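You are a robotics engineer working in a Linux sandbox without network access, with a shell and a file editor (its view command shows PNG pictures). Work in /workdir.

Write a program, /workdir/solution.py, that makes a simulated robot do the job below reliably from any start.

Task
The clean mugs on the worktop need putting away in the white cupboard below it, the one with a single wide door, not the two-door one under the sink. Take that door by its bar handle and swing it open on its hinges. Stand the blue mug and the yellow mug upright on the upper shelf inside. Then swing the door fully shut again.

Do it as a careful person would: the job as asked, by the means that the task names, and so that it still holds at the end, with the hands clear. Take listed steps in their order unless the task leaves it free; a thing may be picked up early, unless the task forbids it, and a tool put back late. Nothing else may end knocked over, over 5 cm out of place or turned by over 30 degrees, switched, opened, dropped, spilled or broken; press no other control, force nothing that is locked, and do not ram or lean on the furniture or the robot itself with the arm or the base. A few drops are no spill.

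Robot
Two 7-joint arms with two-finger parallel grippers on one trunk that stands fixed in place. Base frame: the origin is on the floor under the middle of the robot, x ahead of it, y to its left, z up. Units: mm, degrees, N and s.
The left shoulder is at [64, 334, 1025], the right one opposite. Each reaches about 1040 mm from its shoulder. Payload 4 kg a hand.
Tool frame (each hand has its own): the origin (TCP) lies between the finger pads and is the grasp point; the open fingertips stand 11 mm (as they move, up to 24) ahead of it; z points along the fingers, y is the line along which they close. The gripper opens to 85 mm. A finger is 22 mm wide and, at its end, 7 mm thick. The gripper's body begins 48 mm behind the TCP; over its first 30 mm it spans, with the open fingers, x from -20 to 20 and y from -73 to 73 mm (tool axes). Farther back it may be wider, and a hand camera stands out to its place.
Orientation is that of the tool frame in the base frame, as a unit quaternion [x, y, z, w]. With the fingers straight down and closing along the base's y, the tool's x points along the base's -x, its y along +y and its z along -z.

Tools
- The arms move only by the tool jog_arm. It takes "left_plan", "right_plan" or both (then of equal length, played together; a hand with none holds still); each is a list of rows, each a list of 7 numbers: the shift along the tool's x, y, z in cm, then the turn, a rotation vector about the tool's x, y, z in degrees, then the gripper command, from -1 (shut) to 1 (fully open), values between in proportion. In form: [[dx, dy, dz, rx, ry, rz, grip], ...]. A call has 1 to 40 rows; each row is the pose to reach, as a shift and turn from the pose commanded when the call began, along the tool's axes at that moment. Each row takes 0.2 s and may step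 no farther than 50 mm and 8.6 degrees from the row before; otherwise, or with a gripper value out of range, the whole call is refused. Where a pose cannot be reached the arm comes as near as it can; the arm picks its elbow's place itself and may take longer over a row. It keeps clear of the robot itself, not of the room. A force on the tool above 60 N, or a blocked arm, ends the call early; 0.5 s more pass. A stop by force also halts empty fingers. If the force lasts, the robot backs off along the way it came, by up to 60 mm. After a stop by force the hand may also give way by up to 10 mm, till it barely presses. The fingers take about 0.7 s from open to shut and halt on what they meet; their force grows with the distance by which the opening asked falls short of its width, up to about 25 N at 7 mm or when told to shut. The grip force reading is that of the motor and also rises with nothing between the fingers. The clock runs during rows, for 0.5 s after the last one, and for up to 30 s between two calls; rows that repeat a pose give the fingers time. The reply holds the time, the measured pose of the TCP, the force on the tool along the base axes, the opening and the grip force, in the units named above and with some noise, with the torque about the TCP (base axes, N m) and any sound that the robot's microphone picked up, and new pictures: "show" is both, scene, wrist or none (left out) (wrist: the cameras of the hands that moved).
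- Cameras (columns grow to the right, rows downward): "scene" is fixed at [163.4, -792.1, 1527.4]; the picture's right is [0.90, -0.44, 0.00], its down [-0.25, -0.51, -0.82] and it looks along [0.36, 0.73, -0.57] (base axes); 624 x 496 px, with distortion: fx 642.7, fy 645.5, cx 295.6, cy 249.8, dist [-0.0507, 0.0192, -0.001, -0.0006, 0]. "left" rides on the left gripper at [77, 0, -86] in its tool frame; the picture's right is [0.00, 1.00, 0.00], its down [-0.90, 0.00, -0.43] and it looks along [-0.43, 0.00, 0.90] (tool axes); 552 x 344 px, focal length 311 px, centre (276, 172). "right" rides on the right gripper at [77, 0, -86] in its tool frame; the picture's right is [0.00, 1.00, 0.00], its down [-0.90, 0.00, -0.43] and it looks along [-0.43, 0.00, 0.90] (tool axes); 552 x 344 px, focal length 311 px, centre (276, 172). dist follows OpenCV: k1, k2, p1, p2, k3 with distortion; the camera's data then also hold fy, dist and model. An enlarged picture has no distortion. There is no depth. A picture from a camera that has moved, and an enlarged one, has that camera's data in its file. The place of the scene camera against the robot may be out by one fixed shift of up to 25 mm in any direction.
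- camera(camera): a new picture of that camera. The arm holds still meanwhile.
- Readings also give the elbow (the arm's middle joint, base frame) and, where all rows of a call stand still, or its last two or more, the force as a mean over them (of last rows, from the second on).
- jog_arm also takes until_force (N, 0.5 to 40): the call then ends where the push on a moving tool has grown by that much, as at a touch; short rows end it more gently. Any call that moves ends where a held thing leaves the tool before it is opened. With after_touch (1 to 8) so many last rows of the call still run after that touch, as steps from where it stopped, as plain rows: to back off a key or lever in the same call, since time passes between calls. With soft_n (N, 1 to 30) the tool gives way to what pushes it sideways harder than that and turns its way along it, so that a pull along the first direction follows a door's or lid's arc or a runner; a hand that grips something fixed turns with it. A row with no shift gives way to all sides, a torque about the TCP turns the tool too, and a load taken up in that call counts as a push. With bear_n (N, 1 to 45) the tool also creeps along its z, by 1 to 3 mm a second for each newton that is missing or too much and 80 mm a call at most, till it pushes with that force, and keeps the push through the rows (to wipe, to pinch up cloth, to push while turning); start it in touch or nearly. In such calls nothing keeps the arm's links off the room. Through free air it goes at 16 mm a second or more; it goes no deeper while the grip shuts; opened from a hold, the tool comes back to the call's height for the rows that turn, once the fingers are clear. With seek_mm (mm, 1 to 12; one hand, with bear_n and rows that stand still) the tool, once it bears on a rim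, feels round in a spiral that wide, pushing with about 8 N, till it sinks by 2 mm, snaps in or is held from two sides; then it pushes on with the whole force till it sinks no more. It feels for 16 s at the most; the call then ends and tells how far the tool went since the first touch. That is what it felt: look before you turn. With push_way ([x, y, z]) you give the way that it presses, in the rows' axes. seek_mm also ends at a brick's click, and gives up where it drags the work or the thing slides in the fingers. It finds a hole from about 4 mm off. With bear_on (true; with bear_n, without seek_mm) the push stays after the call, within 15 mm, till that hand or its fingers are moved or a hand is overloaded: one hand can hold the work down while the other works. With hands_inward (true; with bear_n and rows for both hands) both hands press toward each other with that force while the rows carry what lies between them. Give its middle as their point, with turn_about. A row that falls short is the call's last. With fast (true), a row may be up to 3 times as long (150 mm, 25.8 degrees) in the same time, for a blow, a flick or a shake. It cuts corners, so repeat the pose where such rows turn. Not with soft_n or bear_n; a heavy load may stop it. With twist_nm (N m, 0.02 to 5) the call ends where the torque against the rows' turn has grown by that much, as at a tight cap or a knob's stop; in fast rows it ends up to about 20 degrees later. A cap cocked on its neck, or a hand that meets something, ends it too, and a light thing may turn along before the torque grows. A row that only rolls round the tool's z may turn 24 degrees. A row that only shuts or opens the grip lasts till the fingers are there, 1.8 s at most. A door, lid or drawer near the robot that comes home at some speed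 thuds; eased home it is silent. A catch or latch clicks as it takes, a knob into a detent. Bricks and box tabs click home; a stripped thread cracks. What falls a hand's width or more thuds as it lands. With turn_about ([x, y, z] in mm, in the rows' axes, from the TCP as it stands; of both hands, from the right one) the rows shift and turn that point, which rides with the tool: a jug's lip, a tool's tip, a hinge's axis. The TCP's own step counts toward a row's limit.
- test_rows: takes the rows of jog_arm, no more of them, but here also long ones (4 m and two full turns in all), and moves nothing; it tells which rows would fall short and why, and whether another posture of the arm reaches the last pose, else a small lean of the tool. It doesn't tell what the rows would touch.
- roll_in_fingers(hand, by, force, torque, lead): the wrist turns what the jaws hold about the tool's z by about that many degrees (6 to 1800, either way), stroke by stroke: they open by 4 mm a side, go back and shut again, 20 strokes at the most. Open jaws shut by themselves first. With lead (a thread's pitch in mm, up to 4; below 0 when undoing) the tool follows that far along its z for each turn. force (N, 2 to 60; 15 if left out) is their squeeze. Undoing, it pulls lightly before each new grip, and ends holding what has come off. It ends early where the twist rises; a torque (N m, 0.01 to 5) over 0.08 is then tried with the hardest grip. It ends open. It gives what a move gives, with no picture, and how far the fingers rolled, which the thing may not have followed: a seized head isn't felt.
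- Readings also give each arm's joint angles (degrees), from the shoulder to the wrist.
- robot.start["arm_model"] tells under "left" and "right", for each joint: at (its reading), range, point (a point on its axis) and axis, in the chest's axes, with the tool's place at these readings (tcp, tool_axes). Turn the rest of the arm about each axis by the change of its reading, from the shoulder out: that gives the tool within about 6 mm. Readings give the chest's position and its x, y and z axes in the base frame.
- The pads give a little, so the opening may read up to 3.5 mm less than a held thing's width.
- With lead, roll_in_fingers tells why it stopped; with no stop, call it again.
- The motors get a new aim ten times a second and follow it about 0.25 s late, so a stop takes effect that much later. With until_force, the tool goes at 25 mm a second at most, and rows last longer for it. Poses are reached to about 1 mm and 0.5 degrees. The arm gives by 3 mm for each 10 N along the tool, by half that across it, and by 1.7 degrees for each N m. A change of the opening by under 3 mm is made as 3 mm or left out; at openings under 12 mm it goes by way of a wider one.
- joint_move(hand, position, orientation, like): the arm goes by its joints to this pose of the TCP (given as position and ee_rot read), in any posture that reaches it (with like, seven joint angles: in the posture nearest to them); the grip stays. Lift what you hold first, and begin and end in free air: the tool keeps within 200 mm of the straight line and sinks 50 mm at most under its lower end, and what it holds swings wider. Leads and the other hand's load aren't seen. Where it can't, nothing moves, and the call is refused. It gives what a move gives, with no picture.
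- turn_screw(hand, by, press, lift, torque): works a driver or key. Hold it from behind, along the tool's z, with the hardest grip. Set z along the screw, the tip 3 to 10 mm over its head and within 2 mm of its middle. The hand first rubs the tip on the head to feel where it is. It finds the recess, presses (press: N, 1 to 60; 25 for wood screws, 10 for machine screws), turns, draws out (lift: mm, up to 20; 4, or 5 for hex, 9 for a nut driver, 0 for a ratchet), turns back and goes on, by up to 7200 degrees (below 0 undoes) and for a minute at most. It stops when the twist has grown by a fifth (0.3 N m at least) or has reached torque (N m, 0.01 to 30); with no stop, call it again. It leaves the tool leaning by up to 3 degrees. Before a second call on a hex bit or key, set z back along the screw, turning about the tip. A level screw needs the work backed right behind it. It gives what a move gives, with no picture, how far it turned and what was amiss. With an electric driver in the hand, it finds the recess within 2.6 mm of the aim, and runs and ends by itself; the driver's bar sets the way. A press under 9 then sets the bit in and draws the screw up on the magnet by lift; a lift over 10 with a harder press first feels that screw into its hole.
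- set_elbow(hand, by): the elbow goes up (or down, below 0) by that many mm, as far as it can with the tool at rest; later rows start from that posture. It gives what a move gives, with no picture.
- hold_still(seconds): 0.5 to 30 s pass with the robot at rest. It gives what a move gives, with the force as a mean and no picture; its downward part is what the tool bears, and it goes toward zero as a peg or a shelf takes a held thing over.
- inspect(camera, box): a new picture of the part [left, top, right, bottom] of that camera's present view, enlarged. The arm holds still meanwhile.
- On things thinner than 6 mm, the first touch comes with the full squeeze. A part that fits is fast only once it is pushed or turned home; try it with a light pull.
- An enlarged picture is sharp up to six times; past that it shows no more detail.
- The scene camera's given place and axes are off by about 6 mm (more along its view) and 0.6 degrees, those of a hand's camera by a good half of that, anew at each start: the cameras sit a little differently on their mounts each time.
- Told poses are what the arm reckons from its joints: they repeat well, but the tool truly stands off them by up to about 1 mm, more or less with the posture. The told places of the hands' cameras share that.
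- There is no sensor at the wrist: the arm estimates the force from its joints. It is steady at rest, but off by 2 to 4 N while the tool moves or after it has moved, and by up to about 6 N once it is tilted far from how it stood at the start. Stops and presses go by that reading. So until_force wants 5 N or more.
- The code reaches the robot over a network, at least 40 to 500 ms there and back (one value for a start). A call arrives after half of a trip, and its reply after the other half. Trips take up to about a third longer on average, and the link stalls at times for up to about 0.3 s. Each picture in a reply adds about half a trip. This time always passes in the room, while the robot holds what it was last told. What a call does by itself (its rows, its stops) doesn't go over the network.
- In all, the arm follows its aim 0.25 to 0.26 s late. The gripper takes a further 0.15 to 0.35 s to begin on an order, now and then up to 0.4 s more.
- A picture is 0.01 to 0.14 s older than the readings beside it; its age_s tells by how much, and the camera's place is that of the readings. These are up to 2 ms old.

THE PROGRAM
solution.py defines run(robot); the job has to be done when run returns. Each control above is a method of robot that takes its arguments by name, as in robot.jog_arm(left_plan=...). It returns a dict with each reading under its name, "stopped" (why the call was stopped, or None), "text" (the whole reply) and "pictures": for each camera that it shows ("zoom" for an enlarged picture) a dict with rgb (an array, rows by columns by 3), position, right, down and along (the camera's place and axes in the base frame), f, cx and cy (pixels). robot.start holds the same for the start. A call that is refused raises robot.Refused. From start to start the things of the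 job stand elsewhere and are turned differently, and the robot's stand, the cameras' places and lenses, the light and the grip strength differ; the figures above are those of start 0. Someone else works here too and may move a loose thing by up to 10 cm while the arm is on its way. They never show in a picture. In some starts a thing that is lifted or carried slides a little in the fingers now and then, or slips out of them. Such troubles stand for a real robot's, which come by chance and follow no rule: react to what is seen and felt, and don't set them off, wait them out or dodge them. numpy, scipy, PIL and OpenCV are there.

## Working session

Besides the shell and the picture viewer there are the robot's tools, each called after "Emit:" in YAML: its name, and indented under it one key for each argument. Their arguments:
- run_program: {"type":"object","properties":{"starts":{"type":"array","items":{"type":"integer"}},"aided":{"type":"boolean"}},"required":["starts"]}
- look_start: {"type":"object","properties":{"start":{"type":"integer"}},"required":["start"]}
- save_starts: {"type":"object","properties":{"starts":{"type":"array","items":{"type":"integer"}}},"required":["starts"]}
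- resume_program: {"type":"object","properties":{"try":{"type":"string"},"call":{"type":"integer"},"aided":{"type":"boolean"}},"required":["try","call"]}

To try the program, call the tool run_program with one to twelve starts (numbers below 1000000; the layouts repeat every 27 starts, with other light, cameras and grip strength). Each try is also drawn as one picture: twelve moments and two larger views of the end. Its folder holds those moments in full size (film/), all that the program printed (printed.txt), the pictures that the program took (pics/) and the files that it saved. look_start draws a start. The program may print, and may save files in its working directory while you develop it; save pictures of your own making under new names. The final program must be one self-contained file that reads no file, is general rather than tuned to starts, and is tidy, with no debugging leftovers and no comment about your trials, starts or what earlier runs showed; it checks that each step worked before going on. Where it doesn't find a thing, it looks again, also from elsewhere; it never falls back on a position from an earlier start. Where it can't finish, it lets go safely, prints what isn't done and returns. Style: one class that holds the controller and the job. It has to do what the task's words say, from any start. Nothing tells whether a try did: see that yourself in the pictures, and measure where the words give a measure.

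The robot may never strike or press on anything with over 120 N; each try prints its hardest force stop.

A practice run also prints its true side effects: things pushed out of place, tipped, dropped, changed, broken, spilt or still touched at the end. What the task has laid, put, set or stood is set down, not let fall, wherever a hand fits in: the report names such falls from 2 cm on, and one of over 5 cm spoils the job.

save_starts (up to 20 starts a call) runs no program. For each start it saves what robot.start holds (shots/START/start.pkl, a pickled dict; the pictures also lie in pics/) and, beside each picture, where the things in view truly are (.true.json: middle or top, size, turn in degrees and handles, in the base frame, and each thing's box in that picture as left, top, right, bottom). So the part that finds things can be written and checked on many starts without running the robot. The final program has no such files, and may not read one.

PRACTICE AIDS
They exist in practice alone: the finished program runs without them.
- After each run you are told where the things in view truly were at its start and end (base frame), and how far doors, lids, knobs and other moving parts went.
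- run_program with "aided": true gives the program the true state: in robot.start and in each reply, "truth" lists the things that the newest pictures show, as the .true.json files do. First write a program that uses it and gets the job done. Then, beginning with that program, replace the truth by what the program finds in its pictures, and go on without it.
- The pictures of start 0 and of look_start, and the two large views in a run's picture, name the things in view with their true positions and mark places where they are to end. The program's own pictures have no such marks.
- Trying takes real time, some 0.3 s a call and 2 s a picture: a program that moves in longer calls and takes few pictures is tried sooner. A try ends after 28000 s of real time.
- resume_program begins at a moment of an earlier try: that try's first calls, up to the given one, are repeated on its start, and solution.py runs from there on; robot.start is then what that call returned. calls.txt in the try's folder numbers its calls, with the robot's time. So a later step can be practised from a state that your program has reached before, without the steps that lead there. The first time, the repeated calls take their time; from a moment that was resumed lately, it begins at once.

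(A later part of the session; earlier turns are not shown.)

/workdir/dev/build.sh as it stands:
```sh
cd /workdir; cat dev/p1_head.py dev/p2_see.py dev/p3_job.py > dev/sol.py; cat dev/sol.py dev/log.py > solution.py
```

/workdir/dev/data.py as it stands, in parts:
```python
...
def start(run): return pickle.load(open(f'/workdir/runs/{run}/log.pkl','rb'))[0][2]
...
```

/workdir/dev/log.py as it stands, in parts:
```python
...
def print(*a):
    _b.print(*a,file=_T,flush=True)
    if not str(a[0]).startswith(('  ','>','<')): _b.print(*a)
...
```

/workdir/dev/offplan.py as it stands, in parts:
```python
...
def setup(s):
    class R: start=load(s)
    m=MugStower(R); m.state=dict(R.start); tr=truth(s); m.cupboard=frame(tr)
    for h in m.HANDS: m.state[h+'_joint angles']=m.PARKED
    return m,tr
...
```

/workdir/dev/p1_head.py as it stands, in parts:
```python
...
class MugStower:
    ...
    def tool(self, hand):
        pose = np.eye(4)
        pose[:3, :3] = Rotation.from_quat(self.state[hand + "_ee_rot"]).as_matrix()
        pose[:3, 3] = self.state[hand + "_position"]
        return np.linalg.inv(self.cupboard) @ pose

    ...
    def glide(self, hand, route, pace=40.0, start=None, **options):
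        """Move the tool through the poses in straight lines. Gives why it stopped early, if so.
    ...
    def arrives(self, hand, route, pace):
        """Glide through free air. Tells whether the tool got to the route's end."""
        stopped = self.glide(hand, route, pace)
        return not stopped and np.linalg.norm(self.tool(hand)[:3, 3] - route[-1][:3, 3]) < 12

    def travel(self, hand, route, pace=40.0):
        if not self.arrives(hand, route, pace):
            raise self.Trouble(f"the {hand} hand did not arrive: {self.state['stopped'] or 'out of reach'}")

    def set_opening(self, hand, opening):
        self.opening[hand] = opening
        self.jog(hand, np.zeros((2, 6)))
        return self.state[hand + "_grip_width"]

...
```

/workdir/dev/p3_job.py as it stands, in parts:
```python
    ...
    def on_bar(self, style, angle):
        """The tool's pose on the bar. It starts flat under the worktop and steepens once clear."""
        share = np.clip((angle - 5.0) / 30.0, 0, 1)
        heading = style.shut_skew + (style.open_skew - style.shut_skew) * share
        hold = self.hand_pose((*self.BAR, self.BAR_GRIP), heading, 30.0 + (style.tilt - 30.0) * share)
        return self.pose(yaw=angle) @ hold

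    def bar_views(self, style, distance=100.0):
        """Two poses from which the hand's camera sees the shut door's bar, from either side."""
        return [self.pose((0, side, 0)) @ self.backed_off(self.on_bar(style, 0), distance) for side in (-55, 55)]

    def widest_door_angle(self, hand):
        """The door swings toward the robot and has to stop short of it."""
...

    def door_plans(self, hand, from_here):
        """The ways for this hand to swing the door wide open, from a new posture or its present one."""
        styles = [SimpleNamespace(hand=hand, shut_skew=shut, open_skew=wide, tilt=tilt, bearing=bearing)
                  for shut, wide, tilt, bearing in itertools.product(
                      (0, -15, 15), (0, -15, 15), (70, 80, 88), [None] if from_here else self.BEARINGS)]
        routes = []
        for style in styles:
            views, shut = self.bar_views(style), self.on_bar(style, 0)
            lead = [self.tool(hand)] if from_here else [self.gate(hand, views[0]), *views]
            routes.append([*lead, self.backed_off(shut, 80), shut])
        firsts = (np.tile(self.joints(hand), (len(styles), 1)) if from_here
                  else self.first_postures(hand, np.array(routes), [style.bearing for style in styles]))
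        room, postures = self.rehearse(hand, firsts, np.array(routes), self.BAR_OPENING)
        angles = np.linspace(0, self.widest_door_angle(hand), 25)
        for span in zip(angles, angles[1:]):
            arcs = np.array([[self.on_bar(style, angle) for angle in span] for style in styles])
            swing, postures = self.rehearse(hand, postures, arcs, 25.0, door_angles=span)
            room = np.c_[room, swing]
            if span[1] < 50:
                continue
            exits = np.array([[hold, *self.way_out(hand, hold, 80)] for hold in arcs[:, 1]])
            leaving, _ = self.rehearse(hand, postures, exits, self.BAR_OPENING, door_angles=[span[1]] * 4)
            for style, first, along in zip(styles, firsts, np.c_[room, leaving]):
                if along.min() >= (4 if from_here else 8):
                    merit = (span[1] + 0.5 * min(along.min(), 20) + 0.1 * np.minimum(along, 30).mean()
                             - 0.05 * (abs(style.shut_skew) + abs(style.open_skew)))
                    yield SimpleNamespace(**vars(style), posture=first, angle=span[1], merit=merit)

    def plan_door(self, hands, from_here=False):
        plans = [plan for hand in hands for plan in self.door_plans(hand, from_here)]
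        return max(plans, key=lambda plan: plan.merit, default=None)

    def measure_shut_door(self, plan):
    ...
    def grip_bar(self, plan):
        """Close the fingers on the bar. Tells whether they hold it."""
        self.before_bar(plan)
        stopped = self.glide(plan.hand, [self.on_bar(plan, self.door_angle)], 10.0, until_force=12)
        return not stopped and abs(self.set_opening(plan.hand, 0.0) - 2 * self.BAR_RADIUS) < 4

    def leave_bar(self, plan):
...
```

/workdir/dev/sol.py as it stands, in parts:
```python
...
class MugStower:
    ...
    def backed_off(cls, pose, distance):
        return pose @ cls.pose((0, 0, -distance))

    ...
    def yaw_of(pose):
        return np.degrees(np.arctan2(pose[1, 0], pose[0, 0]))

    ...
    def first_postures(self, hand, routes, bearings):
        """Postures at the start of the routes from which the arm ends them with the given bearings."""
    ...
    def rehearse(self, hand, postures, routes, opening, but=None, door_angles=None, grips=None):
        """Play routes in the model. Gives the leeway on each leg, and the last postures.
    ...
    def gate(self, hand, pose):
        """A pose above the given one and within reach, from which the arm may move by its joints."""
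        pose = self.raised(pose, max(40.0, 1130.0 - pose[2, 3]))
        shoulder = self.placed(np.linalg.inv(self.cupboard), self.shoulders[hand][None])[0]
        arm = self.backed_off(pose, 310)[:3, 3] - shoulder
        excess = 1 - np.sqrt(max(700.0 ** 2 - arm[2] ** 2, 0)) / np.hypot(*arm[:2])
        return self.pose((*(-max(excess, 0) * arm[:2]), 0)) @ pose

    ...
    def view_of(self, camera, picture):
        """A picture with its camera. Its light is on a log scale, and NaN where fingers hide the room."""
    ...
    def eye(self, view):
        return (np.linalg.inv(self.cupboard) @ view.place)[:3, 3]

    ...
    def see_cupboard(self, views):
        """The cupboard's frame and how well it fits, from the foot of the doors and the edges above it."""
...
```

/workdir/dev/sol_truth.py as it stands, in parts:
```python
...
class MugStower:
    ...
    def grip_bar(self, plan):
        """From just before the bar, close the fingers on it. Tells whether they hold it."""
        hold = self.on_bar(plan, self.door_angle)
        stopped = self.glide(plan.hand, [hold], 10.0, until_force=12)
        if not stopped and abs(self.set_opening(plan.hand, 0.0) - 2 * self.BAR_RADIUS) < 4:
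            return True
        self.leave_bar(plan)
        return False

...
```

Emit:
run_program:
  starts: [18,19,20,21,22,23,24,25,26]

```text
start 18: the program ran to its end; ended at 300 s after 109 calls; force stops 0; side effects: none; picture: runs/012_start18/film.png
truly, at the start (base frame, mm): laundry counter cupboard door middle [777.0, -60.0, 510.0], turned to 0.0 degrees (shut 0.0, open 94.0); mug middle [857.0, -190.0, 957.0], turned 23.0 degrees; mug middle [864.0, -336.0, 957.0], turned -83.0 degrees
truly, at the end (base frame, mm): laundry counter cupboard door middle [777.0, -60.0, 510.0], turned to 0.0 degrees (shut 0.0, open 94.0); iron heat dial middle [290.0, -665.0, 958.0], turned to 0.0 degrees (shut 0.0, open 270.0); iron middle [290.0, -650.0, 955.0], turned -90.0 degrees
truly, parts that move: laundry counter cupboard door turns from 0 (shut) to 94 (open) degrees: 0 at the start, 0 to 78.2 on the way, 0 at the end; ultrasonic cleaner start key slides from 0 (shut) to 2 (open) mm: -0 at the start, -0 to -0 on the way, -0 at the end; right laundry counter sink cupboard door turns from 0 (shut) to 94 (open) degrees: 0 at the start, 0 to 0 on the way, 0 at the end; kettle switch turns from 0 (shut) to 14 (open) degrees: 0 at the start, 0 to 0 on the way, 0 at the end; kettle lid turns from 0 (shut) to 82 (open) degrees: -0 at the start, -0 to -0 on the way, -0 at the end; iron heat dial turns from 0 (shut) to 270 (open) degrees: 0 at the start, 0 to 0 on the way, 0 at the end
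Both mugs are on the upper shelf and the door is shut.

start 19: the program ran to its end; ended at 359 s after 109 calls; force stops 0; side effects: none; picture: runs/012_start19/film.png
truly, at the start (base frame, mm): laundry counter cupboard door middle [777.0, -60.0, 510.0], turned to 0.0 degrees (shut 0.0, open 94.0); mug middle [782.0, -102.0, 957.0], turned -27.0 degrees; mug middle [772.0, -254.0, 957.0], turned 109.0 degrees
truly, at the end (base frame, mm): laundry counter cupboard door middle [777.0, -60.0, 510.0], turned to 0.0 degrees (shut 0.0, open 94.0); measuring jug middle [928.0, 190.0, 982.0], turned -90.0 degrees; brooch middle [888.0, 40.0, 916.0], turned -180.0 degrees; iron heat dial middle [290.0, -665.0, 958.0], turned to 0.0 degrees (shut 0.0, open 270.0); thimble middle [888.0, -40.0, 921.0], turned -180.0 degrees; iron middle [290.0, -650.0, 955.0], turned -90.0 degrees
truly, parts that move: laundry counter cupboard door turns from 0 (shut) to 94 (open) degrees: 0 at the start, 0 to 80.3 on the way, 0 at the end; ultrasonic cleaner start key slides from 0 (shut) to 2 (open) mm: -0 at the start, -0 to -0 on the way, -0 at the end; right laundry counter sink cupboard door turns from 0 (shut) to 94 (open) degrees: 0 at the start, 0 to 0 on the way, 0 at the end; kettle switch turns from 0 (shut) to 14 (open) degrees: 0 at the start, 0 to 0 on the way, 0 at the end; iron heat dial turns from 0 (shut) to 270 (open) degrees: 0 at the start, 0 to 0 on the way, 0 at the end
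Stopped: the left hand did not arrive: out of reach
Not done: the door is not shut

start 20: the program ran to its end; ended at 310 s after 120 calls; force stops 0; side effects: none; picture: runs/012_start20/film.png
truly, at the start (base frame, mm): laundry counter cupboard door middle [777.0, -110.0, 510.0], turned to 0.0 degrees (shut 0.0, open 94.0); mug middle [885.0, -197.0, 957.0], turned 20.0 degrees; mug middle [928.0, -360.0, 957.0], turned -140.0 degrees
truly, at the end (base frame, mm): laundry counter cupboard door middle [777.0, -110.0, 510.0], turned to -0.0 degrees (shut 0.0, open 94.0); iron heat dial middle [290.0, -715.0, 958.0], turned to 0.0 degrees (shut 0.0, open 270.0)
truly, parts that move: laundry counter cupboard door turns from 0 (shut) to 94 (open) degrees: 0 at the start, 0 to 78.9 on the way, -0 at the end; ultrasonic cleaner start key slides from 0 (shut) to 2 (open) mm: -0 at the start, -0 to -0 on the way, -0 at the end; right laundry counter sink cupboard door turns from 0 (shut) to 94 (open) degrees: 0 at the start, 0 to 0 on the way, 0 at the end; kettle switch turns from 0 (shut) to 14 (open) degrees: 0 at the start, 0 to 0 on the way, 0 at the end; kettle lid turns from 0 (shut) to 82 (open) degrees: -0 at the start, -0 to -0 on the way, -0 at the end; iron heat dial turns from 0 (shut) to 270 (open) degrees: 0 at the start, 0 to 0 on the way, 0 at the end
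Both mugs are on the upper shelf and the door is shut.

start 21: the program ran to its end; ended at 332 s after 106 calls; force stops 0; side effects: none; picture: runs/012_start21/film.png
truly, at the start (base frame, mm): laundry counter cupboard door middle [727.0, -10.0, 510.0], turned to 0.0 degrees (shut 0.0, open 94.0); mug middle [745.0, -74.0, 957.0], turned 134.0 degrees; mug middle [919.0, -288.0, 957.0], turned -92.0 degrees
truly, at the end (base frame, mm): laundry counter cupboard door middle [727.0, -10.0, 510.0], turned to -0.0 degrees (shut 0.0, open 94.0); iron heat dial middle [240.0, -615.0, 958.0], turned to 0.0 degrees (shut 0.0, open 270.0); iron middle [240.0, -600.0, 955.0], turned -90.0 degrees
truly, parts that move: laundry counter cupboard door turns from 0 (shut) to 94 (open) degrees: 0 at the start, 0 to 64.5 on the way, -0 at the end; iron heat dial turns from 0 (shut) to 270 (open) degrees: 0 at the start, 0 to 0 on the way, 0 at the end; ultrasonic cleaner start key slides from 0 (shut) to 2 (open) mm: -0 at the start, -0 to -0 on the way, -0 at the end; right laundry counter sink cupboard door turns from 0 (shut) to 94 (open) degrees: 0 at the start, 0 to 0 on the way, 0 at the end; kettle switch turns from 0 (shut) to 14 (open) degrees: 0 at the start, 0 to 0 on the way, 0 at the end; kettle lid turns from 0 (shut) to 82 (open) degrees: -0 at the start, -0 to -0 on the way, -0 at the end
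Both mugs are on the upper shelf and the door is shut.

start 22: the program ran to its end; ended at 390 s after 131 calls; force stops 0; side effects: none; picture: runs/012_start22/film.png
truly, at the start (base frame, mm): laundry counter cupboard door middle [662.0, 224.0, 510.0], turned to 0.0 degrees (shut 0.0, open 94.0); mug middle [843.0, 190.0, 957.0], turned 60.0 degrees; mug middle [974.0, 149.0, 957.0], turned -137.0 degrees; measuring jug middle [592.0, 508.0, 982.0], turned -45.0 degrees; brooch middle [670.0, 373.0, 916.0], turned -135.0 degrees; thimble middle [727.0, 317.0, 921.0], turned -135.0 degrees
truly, at the end (base frame, mm): laundry counter cupboard door middle [662.0, 224.0, 510.0], turned to -0.0 degrees (shut 0.0, open 94.0); mug middle [844.0, 234.0, 567.0], turned 61.0 degrees; laundry counter cupboard top shelf top [866.0, 428.0, 520.0], turned -45.0 degrees; mug middle [693.0, 375.0, 567.0], turned 1.0 degrees; measuring jug middle [592.0, 508.0, 982.0], turned -45.0 degrees
truly, parts that move: laundry counter cupboard door turns from 0 (shut) to 94 (open) degrees: 0 at the start, 0 to 82.8 on the way, -0 at the end; ultrasonic cleaner start key slides from 0 (shut) to 2 (open) mm: -0 at the start, -0 to -0 on the way, -0 at the end; right laundry counter sink cupboard door turns from 0 (shut) to 94 (open) degrees: 0 at the start, 0 to 0 on the way, 0 at the end; kettle switch turns from 0 (shut) to 14 (open) degrees: 0 at the start, 0 to 0 on the way, 0 at the end; kettle lid turns from 0 (shut) to 82 (open) degrees: -0 at the start, -0 to -0 on the way, -0 at the end
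Both mugs are on the upper shelf and the door is shut.

start 23: the program ran to its end; ended at 154 s after 20 calls; force stops 0; side effects: none; picture: runs/012_start23/film.png
truly, at the start (base frame, mm): laundry counter cupboard door middle [591.0, 366.0, 510.0], turned to 0.0 degrees (shut 0.0, open 94.0); mug middle [623.0, 339.0, 957.0], turned -130.0 degrees; mug middle [836.0, 424.0, 957.0], turned 138.0 degrees; measuring jug middle [522.0, 649.0, 982.0], turned -45.0 degrees; brooch middle [600.0, 515.0, 916.0], turned -135.0 degrees; thimble middle [656.0, 458.0, 921.0], turned -135.0 degrees
truly, at the end (base frame, mm): laundry counter cupboard door middle [591.0, 366.0, 510.0], turned to 0.0 degrees (shut 0.0, open 94.0); mug middle [623.0, 339.0, 957.0], turned -130.0 degrees; mug middle [836.0, 424.0, 957.0], turned 138.0 degrees; measuring jug middle [522.0, 649.0, 982.0], turned -45.0 degrees
truly, parts that move: laundry counter cupboard door turns from 0 (shut) to 94 (open) degrees: 0 at the start, 0 to 0 on the way, 0 at the end
Stopped: no cupboard door is found that an arm can swing
Not done: the blue mug is not seen on the upper shelf; the yellow mug is not seen on the upper shelf

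start 24: the program ran to its end; ended at 414 s after 160 calls; force stops 0; side effects: none; picture: runs/012_start24/film.png
truly, at the start (base frame, mm): laundry counter cupboard door middle [662.0, 154.0, 510.0], turned to 0.0 degrees (shut 0.0, open 94.0); mug middle [825.0, 177.0, 957.0], turned -3.0 degrees; mug middle [957.0, 79.0, 957.0], turned -144.0 degrees; measuring jug middle [592.0, 437.0, 982.0], turned -45.0 degrees; brooch middle [670.0, 303.0, 916.0], turned -135.0 degrees; thimble middle [727.0, 246.0, 921.0], turned -135.0 degrees
truly, at the end (base frame, mm): laundry counter cupboard door middle [662.0, 154.0, 510.0], turned to -0.0 degrees (shut 0.0, open 94.0); mug middle [852.0, 150.0, 567.0], turned 8.0 degrees; laundry counter cupboard top shelf top [866.0, 357.0, 520.0], turned -45.0 degrees; mug middle [692.0, 306.0, 567.0], turned 5.0 degrees; measuring jug middle [592.0, 437.0, 982.0], turned -45.0 degrees; brooch middle [670.0, 303.0, 916.0], turned -135.0 degrees; thimble middle [727.0, 246.0, 921.0], turned -135.0 degrees
truly, parts that move: laundry counter cupboard door turns from 0 (shut) to 94 (open) degrees: 0 at the start, 0 to 83.2 on the way, -0 at the end; ultrasonic cleaner start key slides from 0 (shut) to 2 (open) mm: -0 at the start, -0 to -0 on the way, -0 at the end; right laundry counter sink cupboard door turns from 0 (shut) to 94 (open) degrees: 0 at the start, 0 to 0 on the way, 0 at the end; kettle switch turns from 0 (shut) to 14 (open) degrees: 0 at the start, 0 to 0 on the way, 0 at the end; kettle lid turns from 0 (shut) to 82 (open) degrees: -0 at the start, -0 to -0 on the way, -0 at the end
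Stopped: the right hand did not arrive: out of reach
Not done: the door is not shut

start 25: the program ran to its end; ended at 313 s after 128 calls; force stops 0; side effects: none; picture: runs/012_start25/film.png
truly, at the start (base frame, mm): laundry counter cupboard door middle [733.0, 83.0, 510.0], turned to 0.0 degrees (shut 0.0, open 94.0); mug middle [812.0, 72.0, 957.0], turned -138.0 degrees; mug middle [871.0, 210.0, 957.0], turned 135.0 degrees; measuring jug middle [663.0, 366.0, 982.0], turned -45.0 degrees; brooch middle [741.0, 232.0, 916.0], turned -135.0 degrees
truly, at the end (base frame, mm): laundry counter cupboard door middle [733.0, 83.0, 510.0], turned to -0.0 degrees (shut 0.0, open 94.0); mug middle [753.0, 250.0, 567.0], turned 69.0 degrees
truly, parts that move: laundry counter cupboard door turns from 0 (shut) to 94 (open) degrees: 0 at the start, 0 to 82.3 on the way, -0 at the end; right laundry counter sink cupboard door turns from 0 (shut) to 94 (open) degrees: 0 at the start, 0 to 0 on the way, 0 at the end; ultrasonic cleaner start key slides from 0 (shut) to 2 (open) mm: -0 at the start, -0 to -0 on the way, -0 at the end; kettle switch turns from 0 (shut) to 14 (open) degrees: 0 at the start, 0 to 0 on the way, 0 at the end; kettle lid turns from 0 (shut) to 82 (open) degrees: -0 at the start, -0 to -0 on the way, -0 at the end
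Both mugs are on the upper shelf and the door is shut.

start 26: the program ran to its end; ended at 273 s after 109 calls; force stops 0; side effects: none; picture: runs/012_start26/film.png
truly, at the start (base frame, mm): laundry counter cupboard door middle [662.0, 154.0, 510.0], turned to 0.0 degrees (shut 0.0, open 94.0); mug middle [720.0, 117.0, 957.0], turned -60.0 degrees; mug middle [865.0, -37.0, 957.0], turned 30.0 degrees; measuring jug middle [593.0, 437.0, 982.0], turned -45.0 degrees
truly, at the end (base frame, mm): laundry counter cupboard door middle [662.0, 154.0, 510.0], turned to -0.0 degrees (shut 0.0, open 94.0); mug middle [694.0, 305.0, 567.0], turned 1.0 degrees; laundry counter cupboard top shelf top [866.0, 357.0, 520.0], turned -45.0 degrees; mug middle [799.0, 204.0, 567.0], turned 16.0 degrees; measuring jug middle [593.0, 437.0, 982.0], turned -45.0 degrees
truly, parts that move: laundry counter cupboard door turns from 0 (shut) to 94 (open) degrees: 0 at the start, 0 to 83.2 on the way, -0 at the end; ultrasonic cleaner start key slides from 0 (shut) to 2 (open) mm: -0 at the start, -0 to -0 on the way, -0 at the end; right laundry counter sink cupboard door turns from 0 (shut) to 94 (open) degrees: 0 at the start, 0 to 0 on the way, 0 at the end; kettle switch turns from 0 (shut) to 14 (open) degrees: 0 at the start, 0 to 0 on the way, 0 at the end; kettle lid turns from 0 (shut) to 82 (open) degrees: -0 at the start, -0 to -0 on the way, -0 at the end
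Both mugs are on the upper shelf and the door is shut.
```

```bash
cd /workdir; for s in 19 24; do echo == $s; tail -12 runs/012_start$s/calls.txt; ls runs/012_start$s/pics | tail -8 | tr '\n' ' '; done; echo; cat runs/012_start23/calls.txt | tr '\n' ';'
```

```text
== 19
98 322.4 s jog_arm
99 324.8 s jog_arm
100 327.1 s jog_arm
101 329.5 s jog_arm
102 331.9 s jog_arm
103 334.3 s jog_arm
104 336.9 s jog_arm
105 339.5 s jog_arm
106 341.3 s jog_arm
107 342.4 s jog_arm
108 351.2 s jog_arm
109 358.8 s jog_arm
108_right.json 108_right.png 110_right.json 110_right.png 114_right.json 114_right.png 120_left.json 120_left.png == 24
149 379.1 s camera
150 380.8 s jog_arm
151 381.2 s camera
152 383.6 s jog_arm
153 387.7 s jog_arm
154 389.5 s jog_arm
155 392.2 s jog_arm
156 394.6 s jog_arm
157 396.2 s jog_arm
158 397.4 s jog_arm
159 406.2 s jog_arm
160 413.7 s jog_arm
173_right.json 173_right.png 176_right.json 176_right.png 184_right.json 184_right.png 186_right.json 186_right.png 
1 9.9 s joint_move;2 17.2 s joint_move;3 33.2 s joint_move;4 33.3 s camera;5 42.7 s joint_move;6 42.7 s camera;7 54.6 s joint_move;8 63.9 s joint_move;9 78.3 s joint_move;10 78.4 s camera;11 86.3 s joint_move;12 86.4 s camera;13 97.9 s joint_move;14 105.7 s joint_move;15 121.3 s joint_move;16 121.3 s camera;17 130.5 s joint_move;18 130.5 s camera;19 144.7 s joint_move;20 153.7 s joint_move;
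```

Emit:
save_starts:
  starts: [18,19,20,21,22,23,24,25,26]

```text
shots/18: start.pkl, pics/000_scene.true.json, pics/000_right.true.json, pics/000_left.true.json
shots/19: start.pkl, pics/000_scene.true.json, pics/000_right.true.json, pics/000_left.true.json
shots/20: start.pkl, pics/000_scene.true.json, pics/000_right.true.json, pics/000_left.true.json
shots/21: start.pkl, pics/000_scene.true.json, pics/000_right.true.json, pics/000_left.true.json
shots/22: start.pkl, pics/000_scene.true.json, pics/000_right.true.json, pics/000_left.true.json
shots/23: start.pkl, pics/000_scene.true.json, pics/000_right.true.json, pics/000_left.true.json
shots/24: start.pkl, pics/000_scene.true.json, pics/000_right.true.json, pics/000_left.true.json
shots/25: start.pkl, pics/000_scene.true.json, pics/000_right.true.json, pics/000_left.true.json
shots/26: start.pkl, pics/000_scene.true.json, pics/000_right.true.json, pics/000_left.true.json
```

View /workdir/runs/012_start23/film.png

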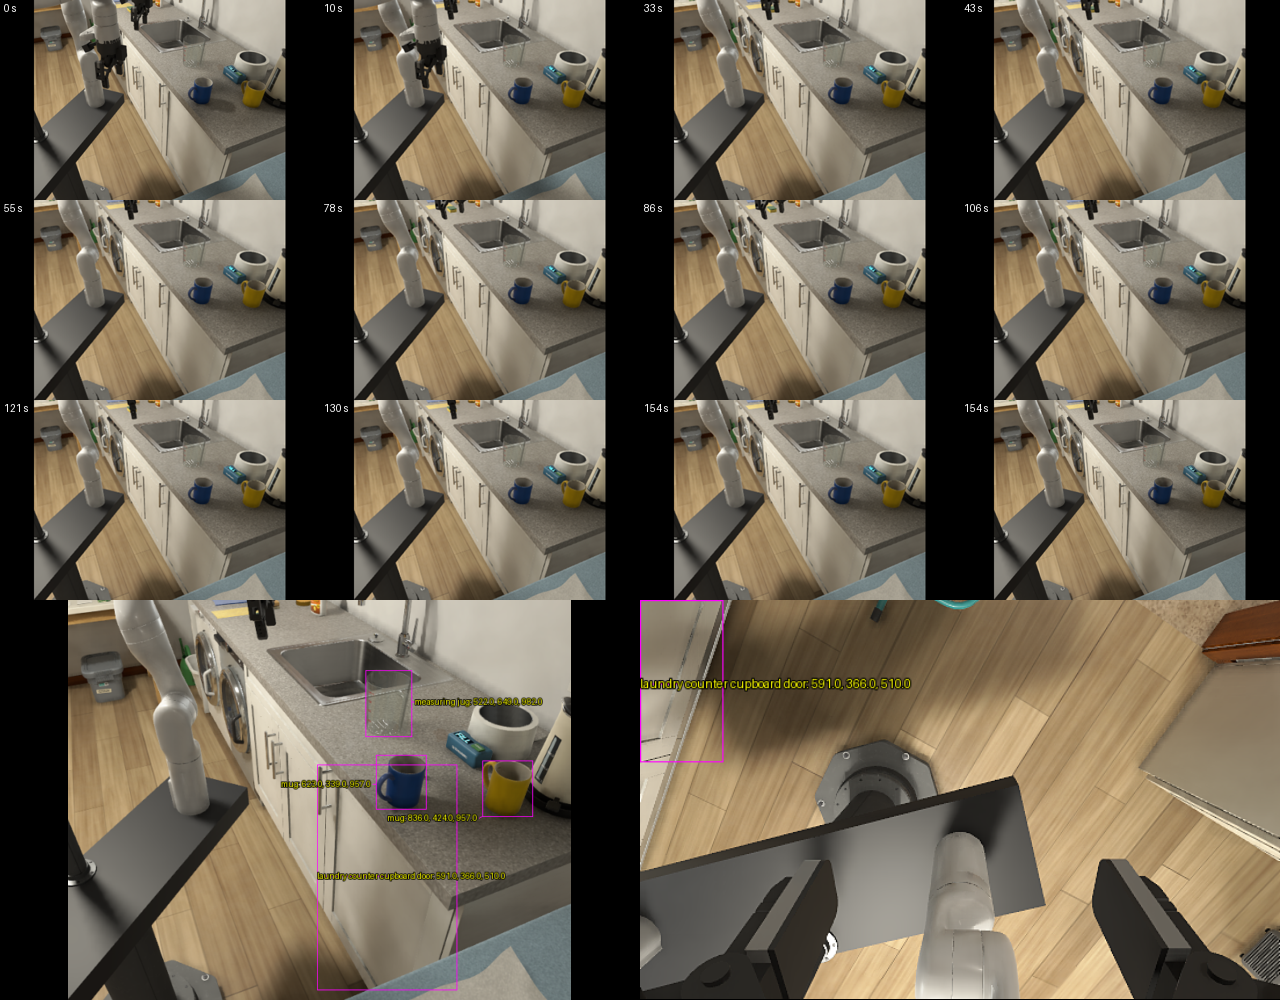

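View /workdir/runs/012_start19/film.png

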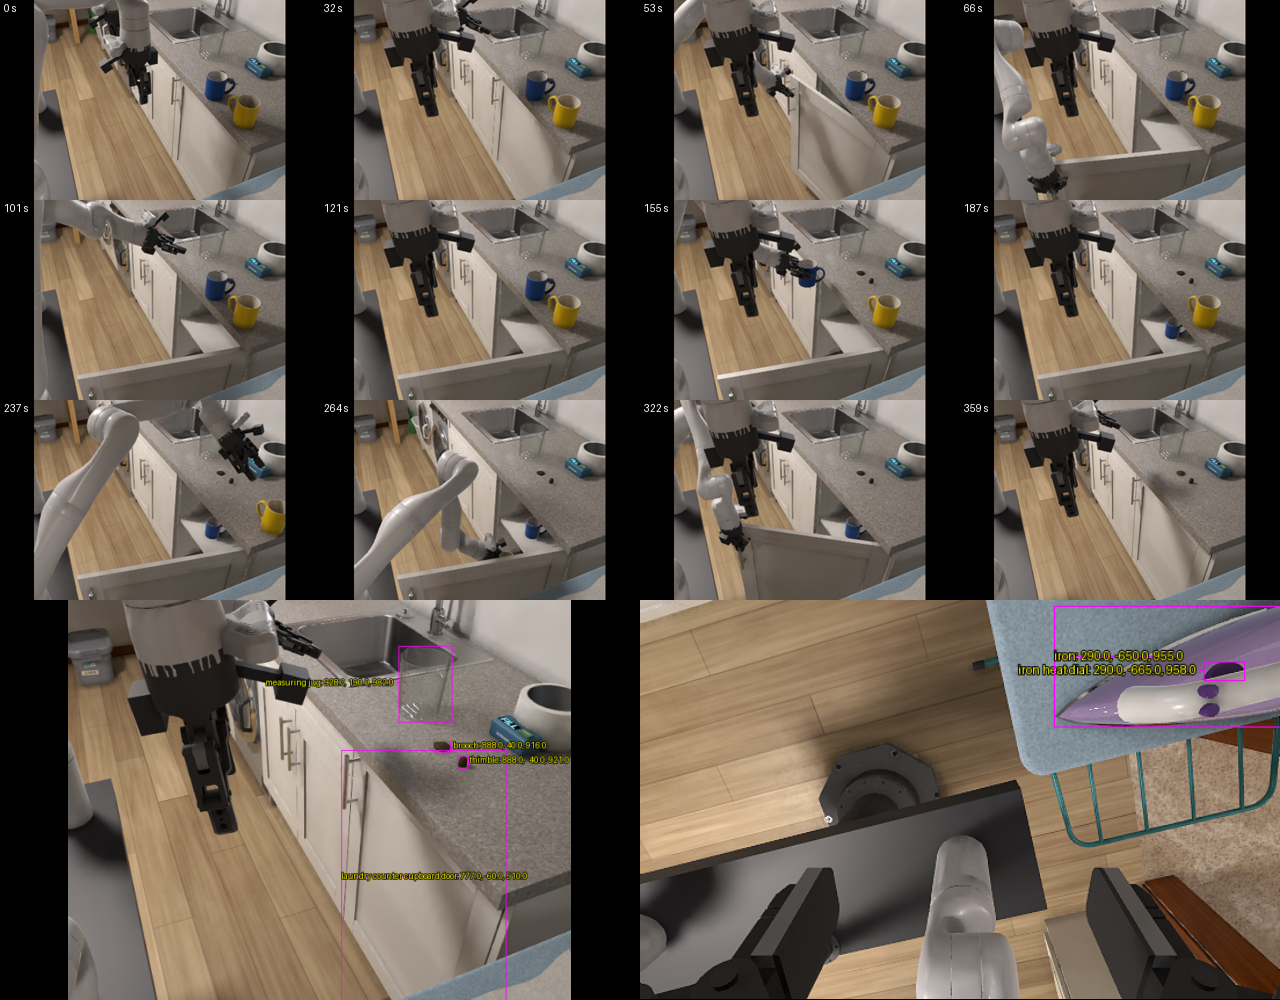

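```bash
cd /workdir; cp solution.py dev/final_v12.py; cat > solution.py <<'E'
def run(robot):
    print(robot.start['text'])
    print(robot.jog_arm(left_plan=[[0,0,0,0,0,0,0.06]]*2)['text'])
E
cd dev; cat > t22.py <<'E'
from offplan import *
for s in range(18,27):
    m,tr=setup(s); C=m.cupboard.copy(); m.state=m.robot.start; m.cupboard=np.eye(4)
    views=[m.view_of(h,m.robot.start['pictures'][h]) for h in m.HANDS]
    F,sc=m.see_cupboard(views)
    print(s,C[:2,3],round(m.yaw_of(C)),'seen',F[:2,3],round(m.yaw_of(F),1),round(sc),flush=True)
m,tr=setup(23)
print([m.widest_door_angle(h) for h in m.HANDS]); print(m.plan_door(m.HANDS))
E
timeout 200 python t22.py
```

```text
18 [ 768. -358.] 0 seen [ 763. -361.] 0.0 222
19 [ 768. -358.] 0 seen [ 765. -360.] 0.0 241
20 [ 768. -408.] 0 seen [ 762. -409.] 0.1 273
21 [ 718. -308.] 0 seen [ 716. -313.] -0.1 273
22 [867.   7.] 45 seen [866.   4.] 45.1 158
23 [796. 149.] 45 seen [794. 144.] 44.8 163
24 [867. -63.] 45 seen [872. -63.] 45.4 190
25 [ 938. -134.] 45 seen [ 935. -139.] 44.6 172
26 [867. -64.] 45 seen [863. -68.] 45.2 186
[np.float64(82.0), np.float64(82.0)]
None
```

Emit:
resume_program:
  try: "012_start19"
  call: 105

```text
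start 19: the program ran to its end; ended at 341 s after 1 calls; force stops 0; side effects: none; picture: runs/014_start19/film.png
truly, at the start (base frame, mm): laundry counter cupboard door middle [777.0, -60.0, 510.0], turned to 0.0 degrees (shut 0.0, open 94.0); mug middle [782.0, -102.0, 957.0], turned -27.0 degrees; mug middle [772.0, -254.0, 957.0], turned 109.0 degrees
truly, at the end (base frame, mm): laundry counter cupboard door middle [777.0, -60.0, 510.0], turned to 0.0 degrees (shut 0.0, open 94.0); brooch middle [888.0, 40.0, 916.0], turned -180.0 degrees; measuring jug middle [928.0, 190.0, 982.0], turned -90.0 degrees; thimble middle [888.0, -40.0, 921.0], turned -180.0 degrees; iron heat dial middle [290.0, -665.0, 958.0], turned to 0.0 degrees (shut 0.0, open 270.0); right laundry counter sink cupboard door middle [777.0, 453.0, 438.0], turned to 0.0 degrees (shut 0.0, open 94.0); ultrasonic cleaner start key middle [1045.0, -46.0, 958.0], slid to -0.0 (shut 0.0, open 2.0); iron middle [290.0, -650.0, 955.0], turned -90.0 degrees
truly, parts that move: laundry counter cupboard door turns from 0 (shut) to 94 (open) degrees: 0 at the start, 0 to 80.3 on the way, 0 at the end; ultrasonic cleaner start key slides from 0 (shut) to 2 (open) mm: -0 at the start, -0 to -0 on the way, -0 at the end; right laundry counter sink cupboard door turns from 0 (shut) to 94 (open) degrees: 0 at the start, 0 to 0 on the way, 0 at the end; iron heat dial turns from 0 (shut) to 270 (open) degrees: 0 at the start, 0 to 0 on the way, 0 at the end
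time: 339.5
left_position: [733.0, 202.7, 786.9]
left_ee_rot: [0.876, -0.005, 0.483, 0.001]
left_ft_force: [-0.6, -1.5, 0.2]
left_mean force: [-0.63, -1.38, 0.25]
left_ft_torque: [0.31, -0.29, 0.45]
left_grip_width: 45.2
left_finger_force: 0.0
left_joint angles: [11.1, 57.1, -8.2, 108.7, -23.0, -46.3, 14.4]
left_elbow: [407.1, 268.0, 1254.0]
right_position: [293.9, -391.0, 1246.9]
right_ee_rot: [0.99, -0.128, 0.062, 0.006]
right_ft_force: [0.9, -1.5, -1.4]
right_mean force: [0.94, -1.5, -1.43]
right_ft_torque: [0.02, 0.16, -0.02]
right_grip_width: 85.3
right_finger_force: 0.0
right_joint angles: [-12.4, -12.2, 1.9, 80.1, 0.3, 104.9, -0.4]
right_elbow: [-27.1, -316.2, 1435.9]
left joints allow a turn about the tool's z of: [320.0, -300.0]
chest position: [0.0, -0.0, 1024.8]
chest axes: [[1.0, 0.0, 0.0], [0.0, 1.0, 0.0], [0.0, 0.0, 1.0]]
time: 340.7
left_position: [733.0, 202.6, 787.0]
left_ee_rot: [0.876, -0.005, 0.483, 0.002]
left_ft_force: [-0.6, -1.4, 0.2]
left_mean force: [-0.6, -1.44, 0.13]
left_ft_torque: [0.3, -0.29, 0.44]
left_grip_width: 45.2
left_finger_force: 0.1
left_joint angles: [11.1, 57.1, -8.2, 108.7, -23.0, -46.3, 14.4]
left_elbow: [407.1, 268.0, 1254.0]
right_position: [293.9, -391.0, 1246.9]
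right_ee_rot: [0.99, -0.128, 0.062, 0.006]
right_ft_force: [1.0, -1.5, -1.4]
right_mean force: [0.95, -1.51, -1.43]
right_ft_torque: [0.02, 0.16, -0.02]
right_grip_width: 85.3
right_finger_force: 0.1
right_joint angles: [-12.4, -12.2, 1.9, 80.1, 0.3, 104.9, -0.4]
right_elbow: [-27.1, -316.2, 1435.9]
left joints allow a turn about the tool's z of: [320.0, -300.0]
chest position: [0.0, -0.0, 1024.8]
chest axes: [[1.0, 0.0, 0.0], [0.0, 1.0, 0.0], [0.0, 0.0, 1.0]]
```

```bash
cd /workdir; cp dev/final_v12.py solution.py
```

```text
(no output)
```

```bash
cd /workdir; cat > solution.py <<'E'
def run(robot):
    r=robot.jog_arm(left_plan=[[0,0,-2*i,0,0,0,0.06] for i in (1,2,3,4)])
    print([l for l in r['text'].split('\n') if not l.startswith(('right','chest'))])
E
cd dev; cat > t23.py <<'E'
from offplan import *
import itertools
from types import SimpleNamespace
m,tr=setup(23)
for hand in m.HANDS:
    styles=[SimpleNamespace(hand=hand,shut_skew=a,open_skew=b,tilt=t,bearing=be) for a,b,t,be in itertools.product((0,-15,15,30,-30),(0,-15,15,30),(70,88),m.BEARINGS)]
    routes=np.array([[m.gate(hand,m.bar_views(s)[0]),*m.bar_views(s),m.backed_off(m.on_bar(s,0),80),m.on_bar(s,0)] for s in styles])
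    f=m.first_postures(hand,routes,[s.bearing for s in styles])
    room,p=m.rehearse(hand,f,routes,45.)
    an=np.linspace(0,82,13)
    for span in zip(an,an[1:]):
        sw,p=m.rehearse(hand,p,np.array([[m.on_bar(s,a) for a in span] for s in styles]),25.,door_angles=span); room=np.c_[room,sw]
    for i in np.argsort(-room[:,:14].min(1))[:7]:
        s=styles[i]; print(hand,s.shut_skew,s.open_skew,s.tilt,s.bearing,room[i])
E
timeout 100 python t23.py
```

```text
left 30 30 88 (-30, -40) [  14. -162.    2.   11.   15.   16.   16.   12.    1.   -0.   -0.   -0.   -0.   -0.   -0.   -0.]
left 30 -15 70 (-30, -40) [  14. -162.    2.   11.   12.    0.  -67.  -41.    4.   21.   21.   21.   21.   21.   21. -126.]
left 30 30 70 (-30, -40) [  14. -162.    2.   11.   16.   16.   16.   16.   17.   17.   17.   17.   17.   17.   17.   17.]
left 30 15 88 (-30, -40) [  14. -162.    2.   11.   14.   10.    7.    5.    1.    7.    7.    7.    7.    7.    7.    7.]
left 30 0 70 (-30, -40) [  14. -162.    2.   11.   14.    7.    6.    9.   17.   25.   25.   25.   25.   25.   25. -161.]
left 30 15 70 (-30, -40) [  14. -162.    2.   11.   15.   15.   16.   19.   20.   21.   21.   21.   21.   21.   21.  -13.]
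left 30 0 88 (-30, -40) [  14. -162.    2.   11.   13.    2.  -27.  -33.  -15.    7.    7.    7.    7.    7.    7.    7.]
right 30 30 70 (30, -40) [14. 12. 25. 11. 16. 16. 16. 16. 17. 17. 17. 17. 17. 17. 17. 17.]
right 30 -15 70 (30, -40) [14. 12. 25. 11. 16. 17. 20. 23. 21. 21. 21. 21. 21. 21. 21. 21.]
right 30 15 70 (30, -40) [14. 12. 25. 11. 16. 16. 17. 19. 14. 21. 21. 21. 21. 21. 21. 21.]
right 30 -15 70 (30, 40) [14. 12. 25. 11. 16. 17. 20. 23. 21. 21. 21. 21. 21. 21. 21. 21.]
right 30 30 70 (30, 40) [ 14.  12.  25.  11.  16.  16.  16.  16.  17.  17.  17.  17.  17.  17.   2. -29.]
right 30 15 70 (30, 40) [14. 12. 25. 11. 16. 16. 17. 19. 15. 21. 21. 21. 21. 21. 21.  5.]
right 30 0 70 (0, 40) [14. 40. 40. 11. 16. 17. 19. 21. 23. 25. 25. 25. 25. 25. 25. 25.]
```

Emit:
resume_program:
  try: "012_start19"
  call: 105

```text
start 19: the program ran to its end; ended at 341 s after 1 calls; force stops 0; side effects: none; picture: runs/015_start19/film.png
truly, at the start (base frame, mm): laundry counter cupboard door middle [777.0, -60.0, 510.0], turned to 0.0 degrees (shut 0.0, open 94.0); mug middle [782.0, -102.0, 957.0], turned -27.0 degrees; mug middle [772.0, -254.0, 957.0], turned 109.0 degrees
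truly, at the end (base frame, mm): laundry counter cupboard door middle [777.0, -60.0, 510.0], turned to 0.0 degrees (shut 0.0, open 94.0); brooch middle [888.0, 40.0, 916.0], turned -180.0 degrees; measuring jug middle [928.0, 190.0, 982.0], turned -90.0 degrees; thimble middle [888.0, -40.0, 921.0], turned -180.0 degrees; iron heat dial middle [290.0, -665.0, 958.0], turned to 0.0 degrees (shut 0.0, open 270.0); iron middle [290.0, -650.0, 955.0], turned -90.0 degrees
truly, parts that move: laundry counter cupboard door turns from 0 (shut) to 94 (open) degrees: 0 at the start, 0 to 0 on the way, 0 at the end; iron heat dial turns from 0 (shut) to 270 (open) degrees: 0 at the start, 0 to 0 on the way, 0 at the end; right laundry counter sink cupboard door turns from 0 (shut) to 94 (open) degrees: 0 at the start, 0 to 0 on the way, 0 at the end; ultrasonic cleaner start key slides from 0 (shut) to 2 (open) mm: -0 at the start, -0 to -0 on the way, -0 at the end
['time: 341.3', 'left_position: [680.2, 199.1, 834.7]', 'left_ee_rot: [0.868, -0.006, 0.496, -0.001]', 'left_ft_force: [0.8, -0.7, -0.2]', 'left_ft_torque: [0.14, -0.16, 0.38]', 'left_grip_width: 45.2', 'left_finger_force: 0.0', 'left_joint angles: [13.6, 49.7, -8.8, 119.9, -25.4, -52.1, 12.9]', 'left_elbow: [373.0, 260.0, 1298.1]', "left joints allow a turn about the tool's z of: [320.0, -300.0]"]
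```

```bash
cd /workdir; cp dev/final_v12.py solution.py
```

```text
(no output)
```

```bash
cd /workdir/dev; python - <<'E'
def edit(f,pairs):
    s=open(f).read()
    for a,b in pairs:
        assert s.count(a)==1,(a,s.count(a))
        s=s.replace(a,b)
    open(f,'w').write(s)
edit('p1_head.py',[('''        """Glide through free air. Tells whether the tool got to the route's end."""
        stopped = self.glide(hand, route, pace)
        return not stopped and np.linalg.norm(self.tool(hand)[:3, 3] - route[-1][:3, 3]) < 12
''','''        """Glide through free air. Tells whether the tool got to the route's end.

        A push leaves the tool off the pose last commanded, so a near miss is made good once.
        """
        for poses in (route, route[-1:]):
            if self.glide(hand, poses, pace):
                return False
            miss = np.linalg.norm(self.tool(hand)[:3, 3] - route[-1][:3, 3])
            if not 12 < miss < 45:
                break
        return miss <= 12
''')])
edit('p3_job.py',[("    def door_plans(self, hand, from_here):","    def door_plans(self, hand, skews, from_here):"),
("                      (0, -15, 15), (0, -15, 15), (70, 80, 88),","                      skews, (0, -15, 15), (70, 80, 88),"),
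('''        plans = [plan for hand in hands for plan in self.door_plans(hand, from_here)]
        return max(plans, key=lambda plan: plan.merit, default=None)
''','''        """The best plan that meets the shut door about squarely; failing that, aslant; else None."""
        for skews in ((0, -15, 15), (-22, 22, -30, 30)):
            plans = [plan for hand in hands for plan in self.door_plans(hand, skews, from_here)]
            if plans:
                return max(plans, key=lambda plan: plan.merit)
        return None
'''),
('''        stopped = self.glide(plan.hand, [self.on_bar(plan, self.door_angle)], 10.0, until_force=12)
        return not stopped and abs(self.set_opening(plan.hand, 0.0) - 2 * self.BAR_RADIUS) < 4
''','''        hold = self.on_bar(plan, self.door_angle)
        self.glide(plan.hand, [hold], 10.0, until_force=12)
        there = np.linalg.norm(self.tool(plan.hand)[:3, 3] - hold[:3, 3]) < 10
        return there and abs(self.set_opening(plan.hand, 0.0) - 2 * self.BAR_RADIUS) < 4
''')])
E
sh build.sh; cd /workdir/dev; timeout 100 python offplan.py 23
```

```text
23 [796. 149.] door right 82/82 30 0 70 (0, 40) merit 88 9.2s
     blue [ 31. 258.] yaw -175 left open 85.0 head 5.0 gcost 8 room 21 lift 932.0 to [125. 245. 520.] -170 1.1s
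     yellow [224. 147.] yaw 93 left open 36.0 head 0.0 gcost 0 room 12 lift 928.0 to [ 45. 250. 910.] 23 1.6s
     yellow [ 45. 250.] yaw 23 left open 85.0 head 0.0 gcost 0 room 34 lift 940.0 to [125. 395. 520.] 33 1.2s
```

Emit:
run_program:
  starts: [23,19]
  aided: true

```text
start 23: the program ran to its end; ended at 330 s after 139 calls; force stops 0; side effects: none; picture: runs/016_start23/film.png
truly, at the start (base frame, mm): laundry counter cupboard door middle [591.0, 366.0, 510.0], turned to 0.0 degrees (shut 0.0, open 94.0); mug middle [623.0, 339.0, 957.0], turned -130.0 degrees; mug middle [836.0, 424.0, 957.0], turned 138.0 degrees; measuring jug middle [522.0, 649.0, 982.0], turned -45.0 degrees; brooch middle [600.0, 515.0, 916.0], turned -135.0 degrees; thimble middle [656.0, 458.0, 921.0], turned -135.0 degrees
truly, at the end (base frame, mm): laundry counter cupboard door middle [591.0, 366.0, 510.0], turned to -0.0 degrees (shut 0.0, open 94.0); mug middle [701.0, 396.0, 567.0], turned -125.0 degrees; laundry counter cupboard top shelf top [796.0, 569.0, 520.0], turned -45.0 degrees; mug middle [621.0, 528.0, 567.0], turned 34.0 degrees; measuring jug middle [522.0, 649.0, 982.0], turned -45.0 degrees
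truly, parts that move: laundry counter cupboard door turns from 0 (shut) to 94 (open) degrees: 0 at the start, 0 to 82.8 on the way, -0 at the end; ultrasonic cleaner start key slides from 0 (shut) to 2 (open) mm: -0 at the start, -0 to -0 on the way, -0 at the end; right laundry counter sink cupboard door turns from 0 (shut) to 94 (open) degrees: 0 at the start, 0 to 0 on the way, 0 at the end; kettle switch turns from 0 (shut) to 14 (open) degrees: 0 at the start, 0 to 0 on the way, 0 at the end; kettle lid turns from 0 (shut) to 82 (open) degrees: -0 at the start, -0 to -0 on the way, -0 at the end
REFUSED 89 joint_move it found no way there; nothing moved
Both mugs are on the upper shelf and the door is shut.

start 19: the program ran to its end; ended at 314 s after 107 calls; force stops 0; side effects: none; picture: runs/016_start19/film.png
truly, at the start (base frame, mm): laundry counter cupboard door middle [777.0, -60.0, 510.0], turned to 0.0 degrees (shut 0.0, open 94.0); mug middle [782.0, -102.0, 957.0], turned -27.0 degrees; mug middle [772.0, -254.0, 957.0], turned 109.0 degrees
truly, at the end (base frame, mm): laundry counter cupboard door middle [777.0, -60.0, 510.0], turned to -0.0 degrees (shut 0.0, open 94.0); iron heat dial middle [290.0, -665.0, 958.0], turned to 0.0 degrees (shut 0.0, open 270.0); iron middle [290.0, -650.0, 955.0], turned -90.0 degrees
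truly, parts that move: laundry counter cupboard door turns from 0 (shut) to 94 (open) degrees: 0 at the start, 0 to 79.1 on the way, -0 at the end; ultrasonic cleaner start key slides from 0 (shut) to 2 (open) mm: -0 at the start, -0 to -0 on the way, -0 at the end; right laundry counter sink cupboard door turns from 0 (shut) to 94 (open) degrees: 0 at the start, 0 to 0 on the way, 0 at the end; kettle switch turns from 0 (shut) to 14 (open) degrees: 0 at the start, 0 to 0 on the way, 0 at the end; iron heat dial turns from 0 (shut) to 270 (open) degrees: 0 at the start, 0 to 0 on the way, 0 at the end
Both mugs are on the upper shelf and the door is shut.
```

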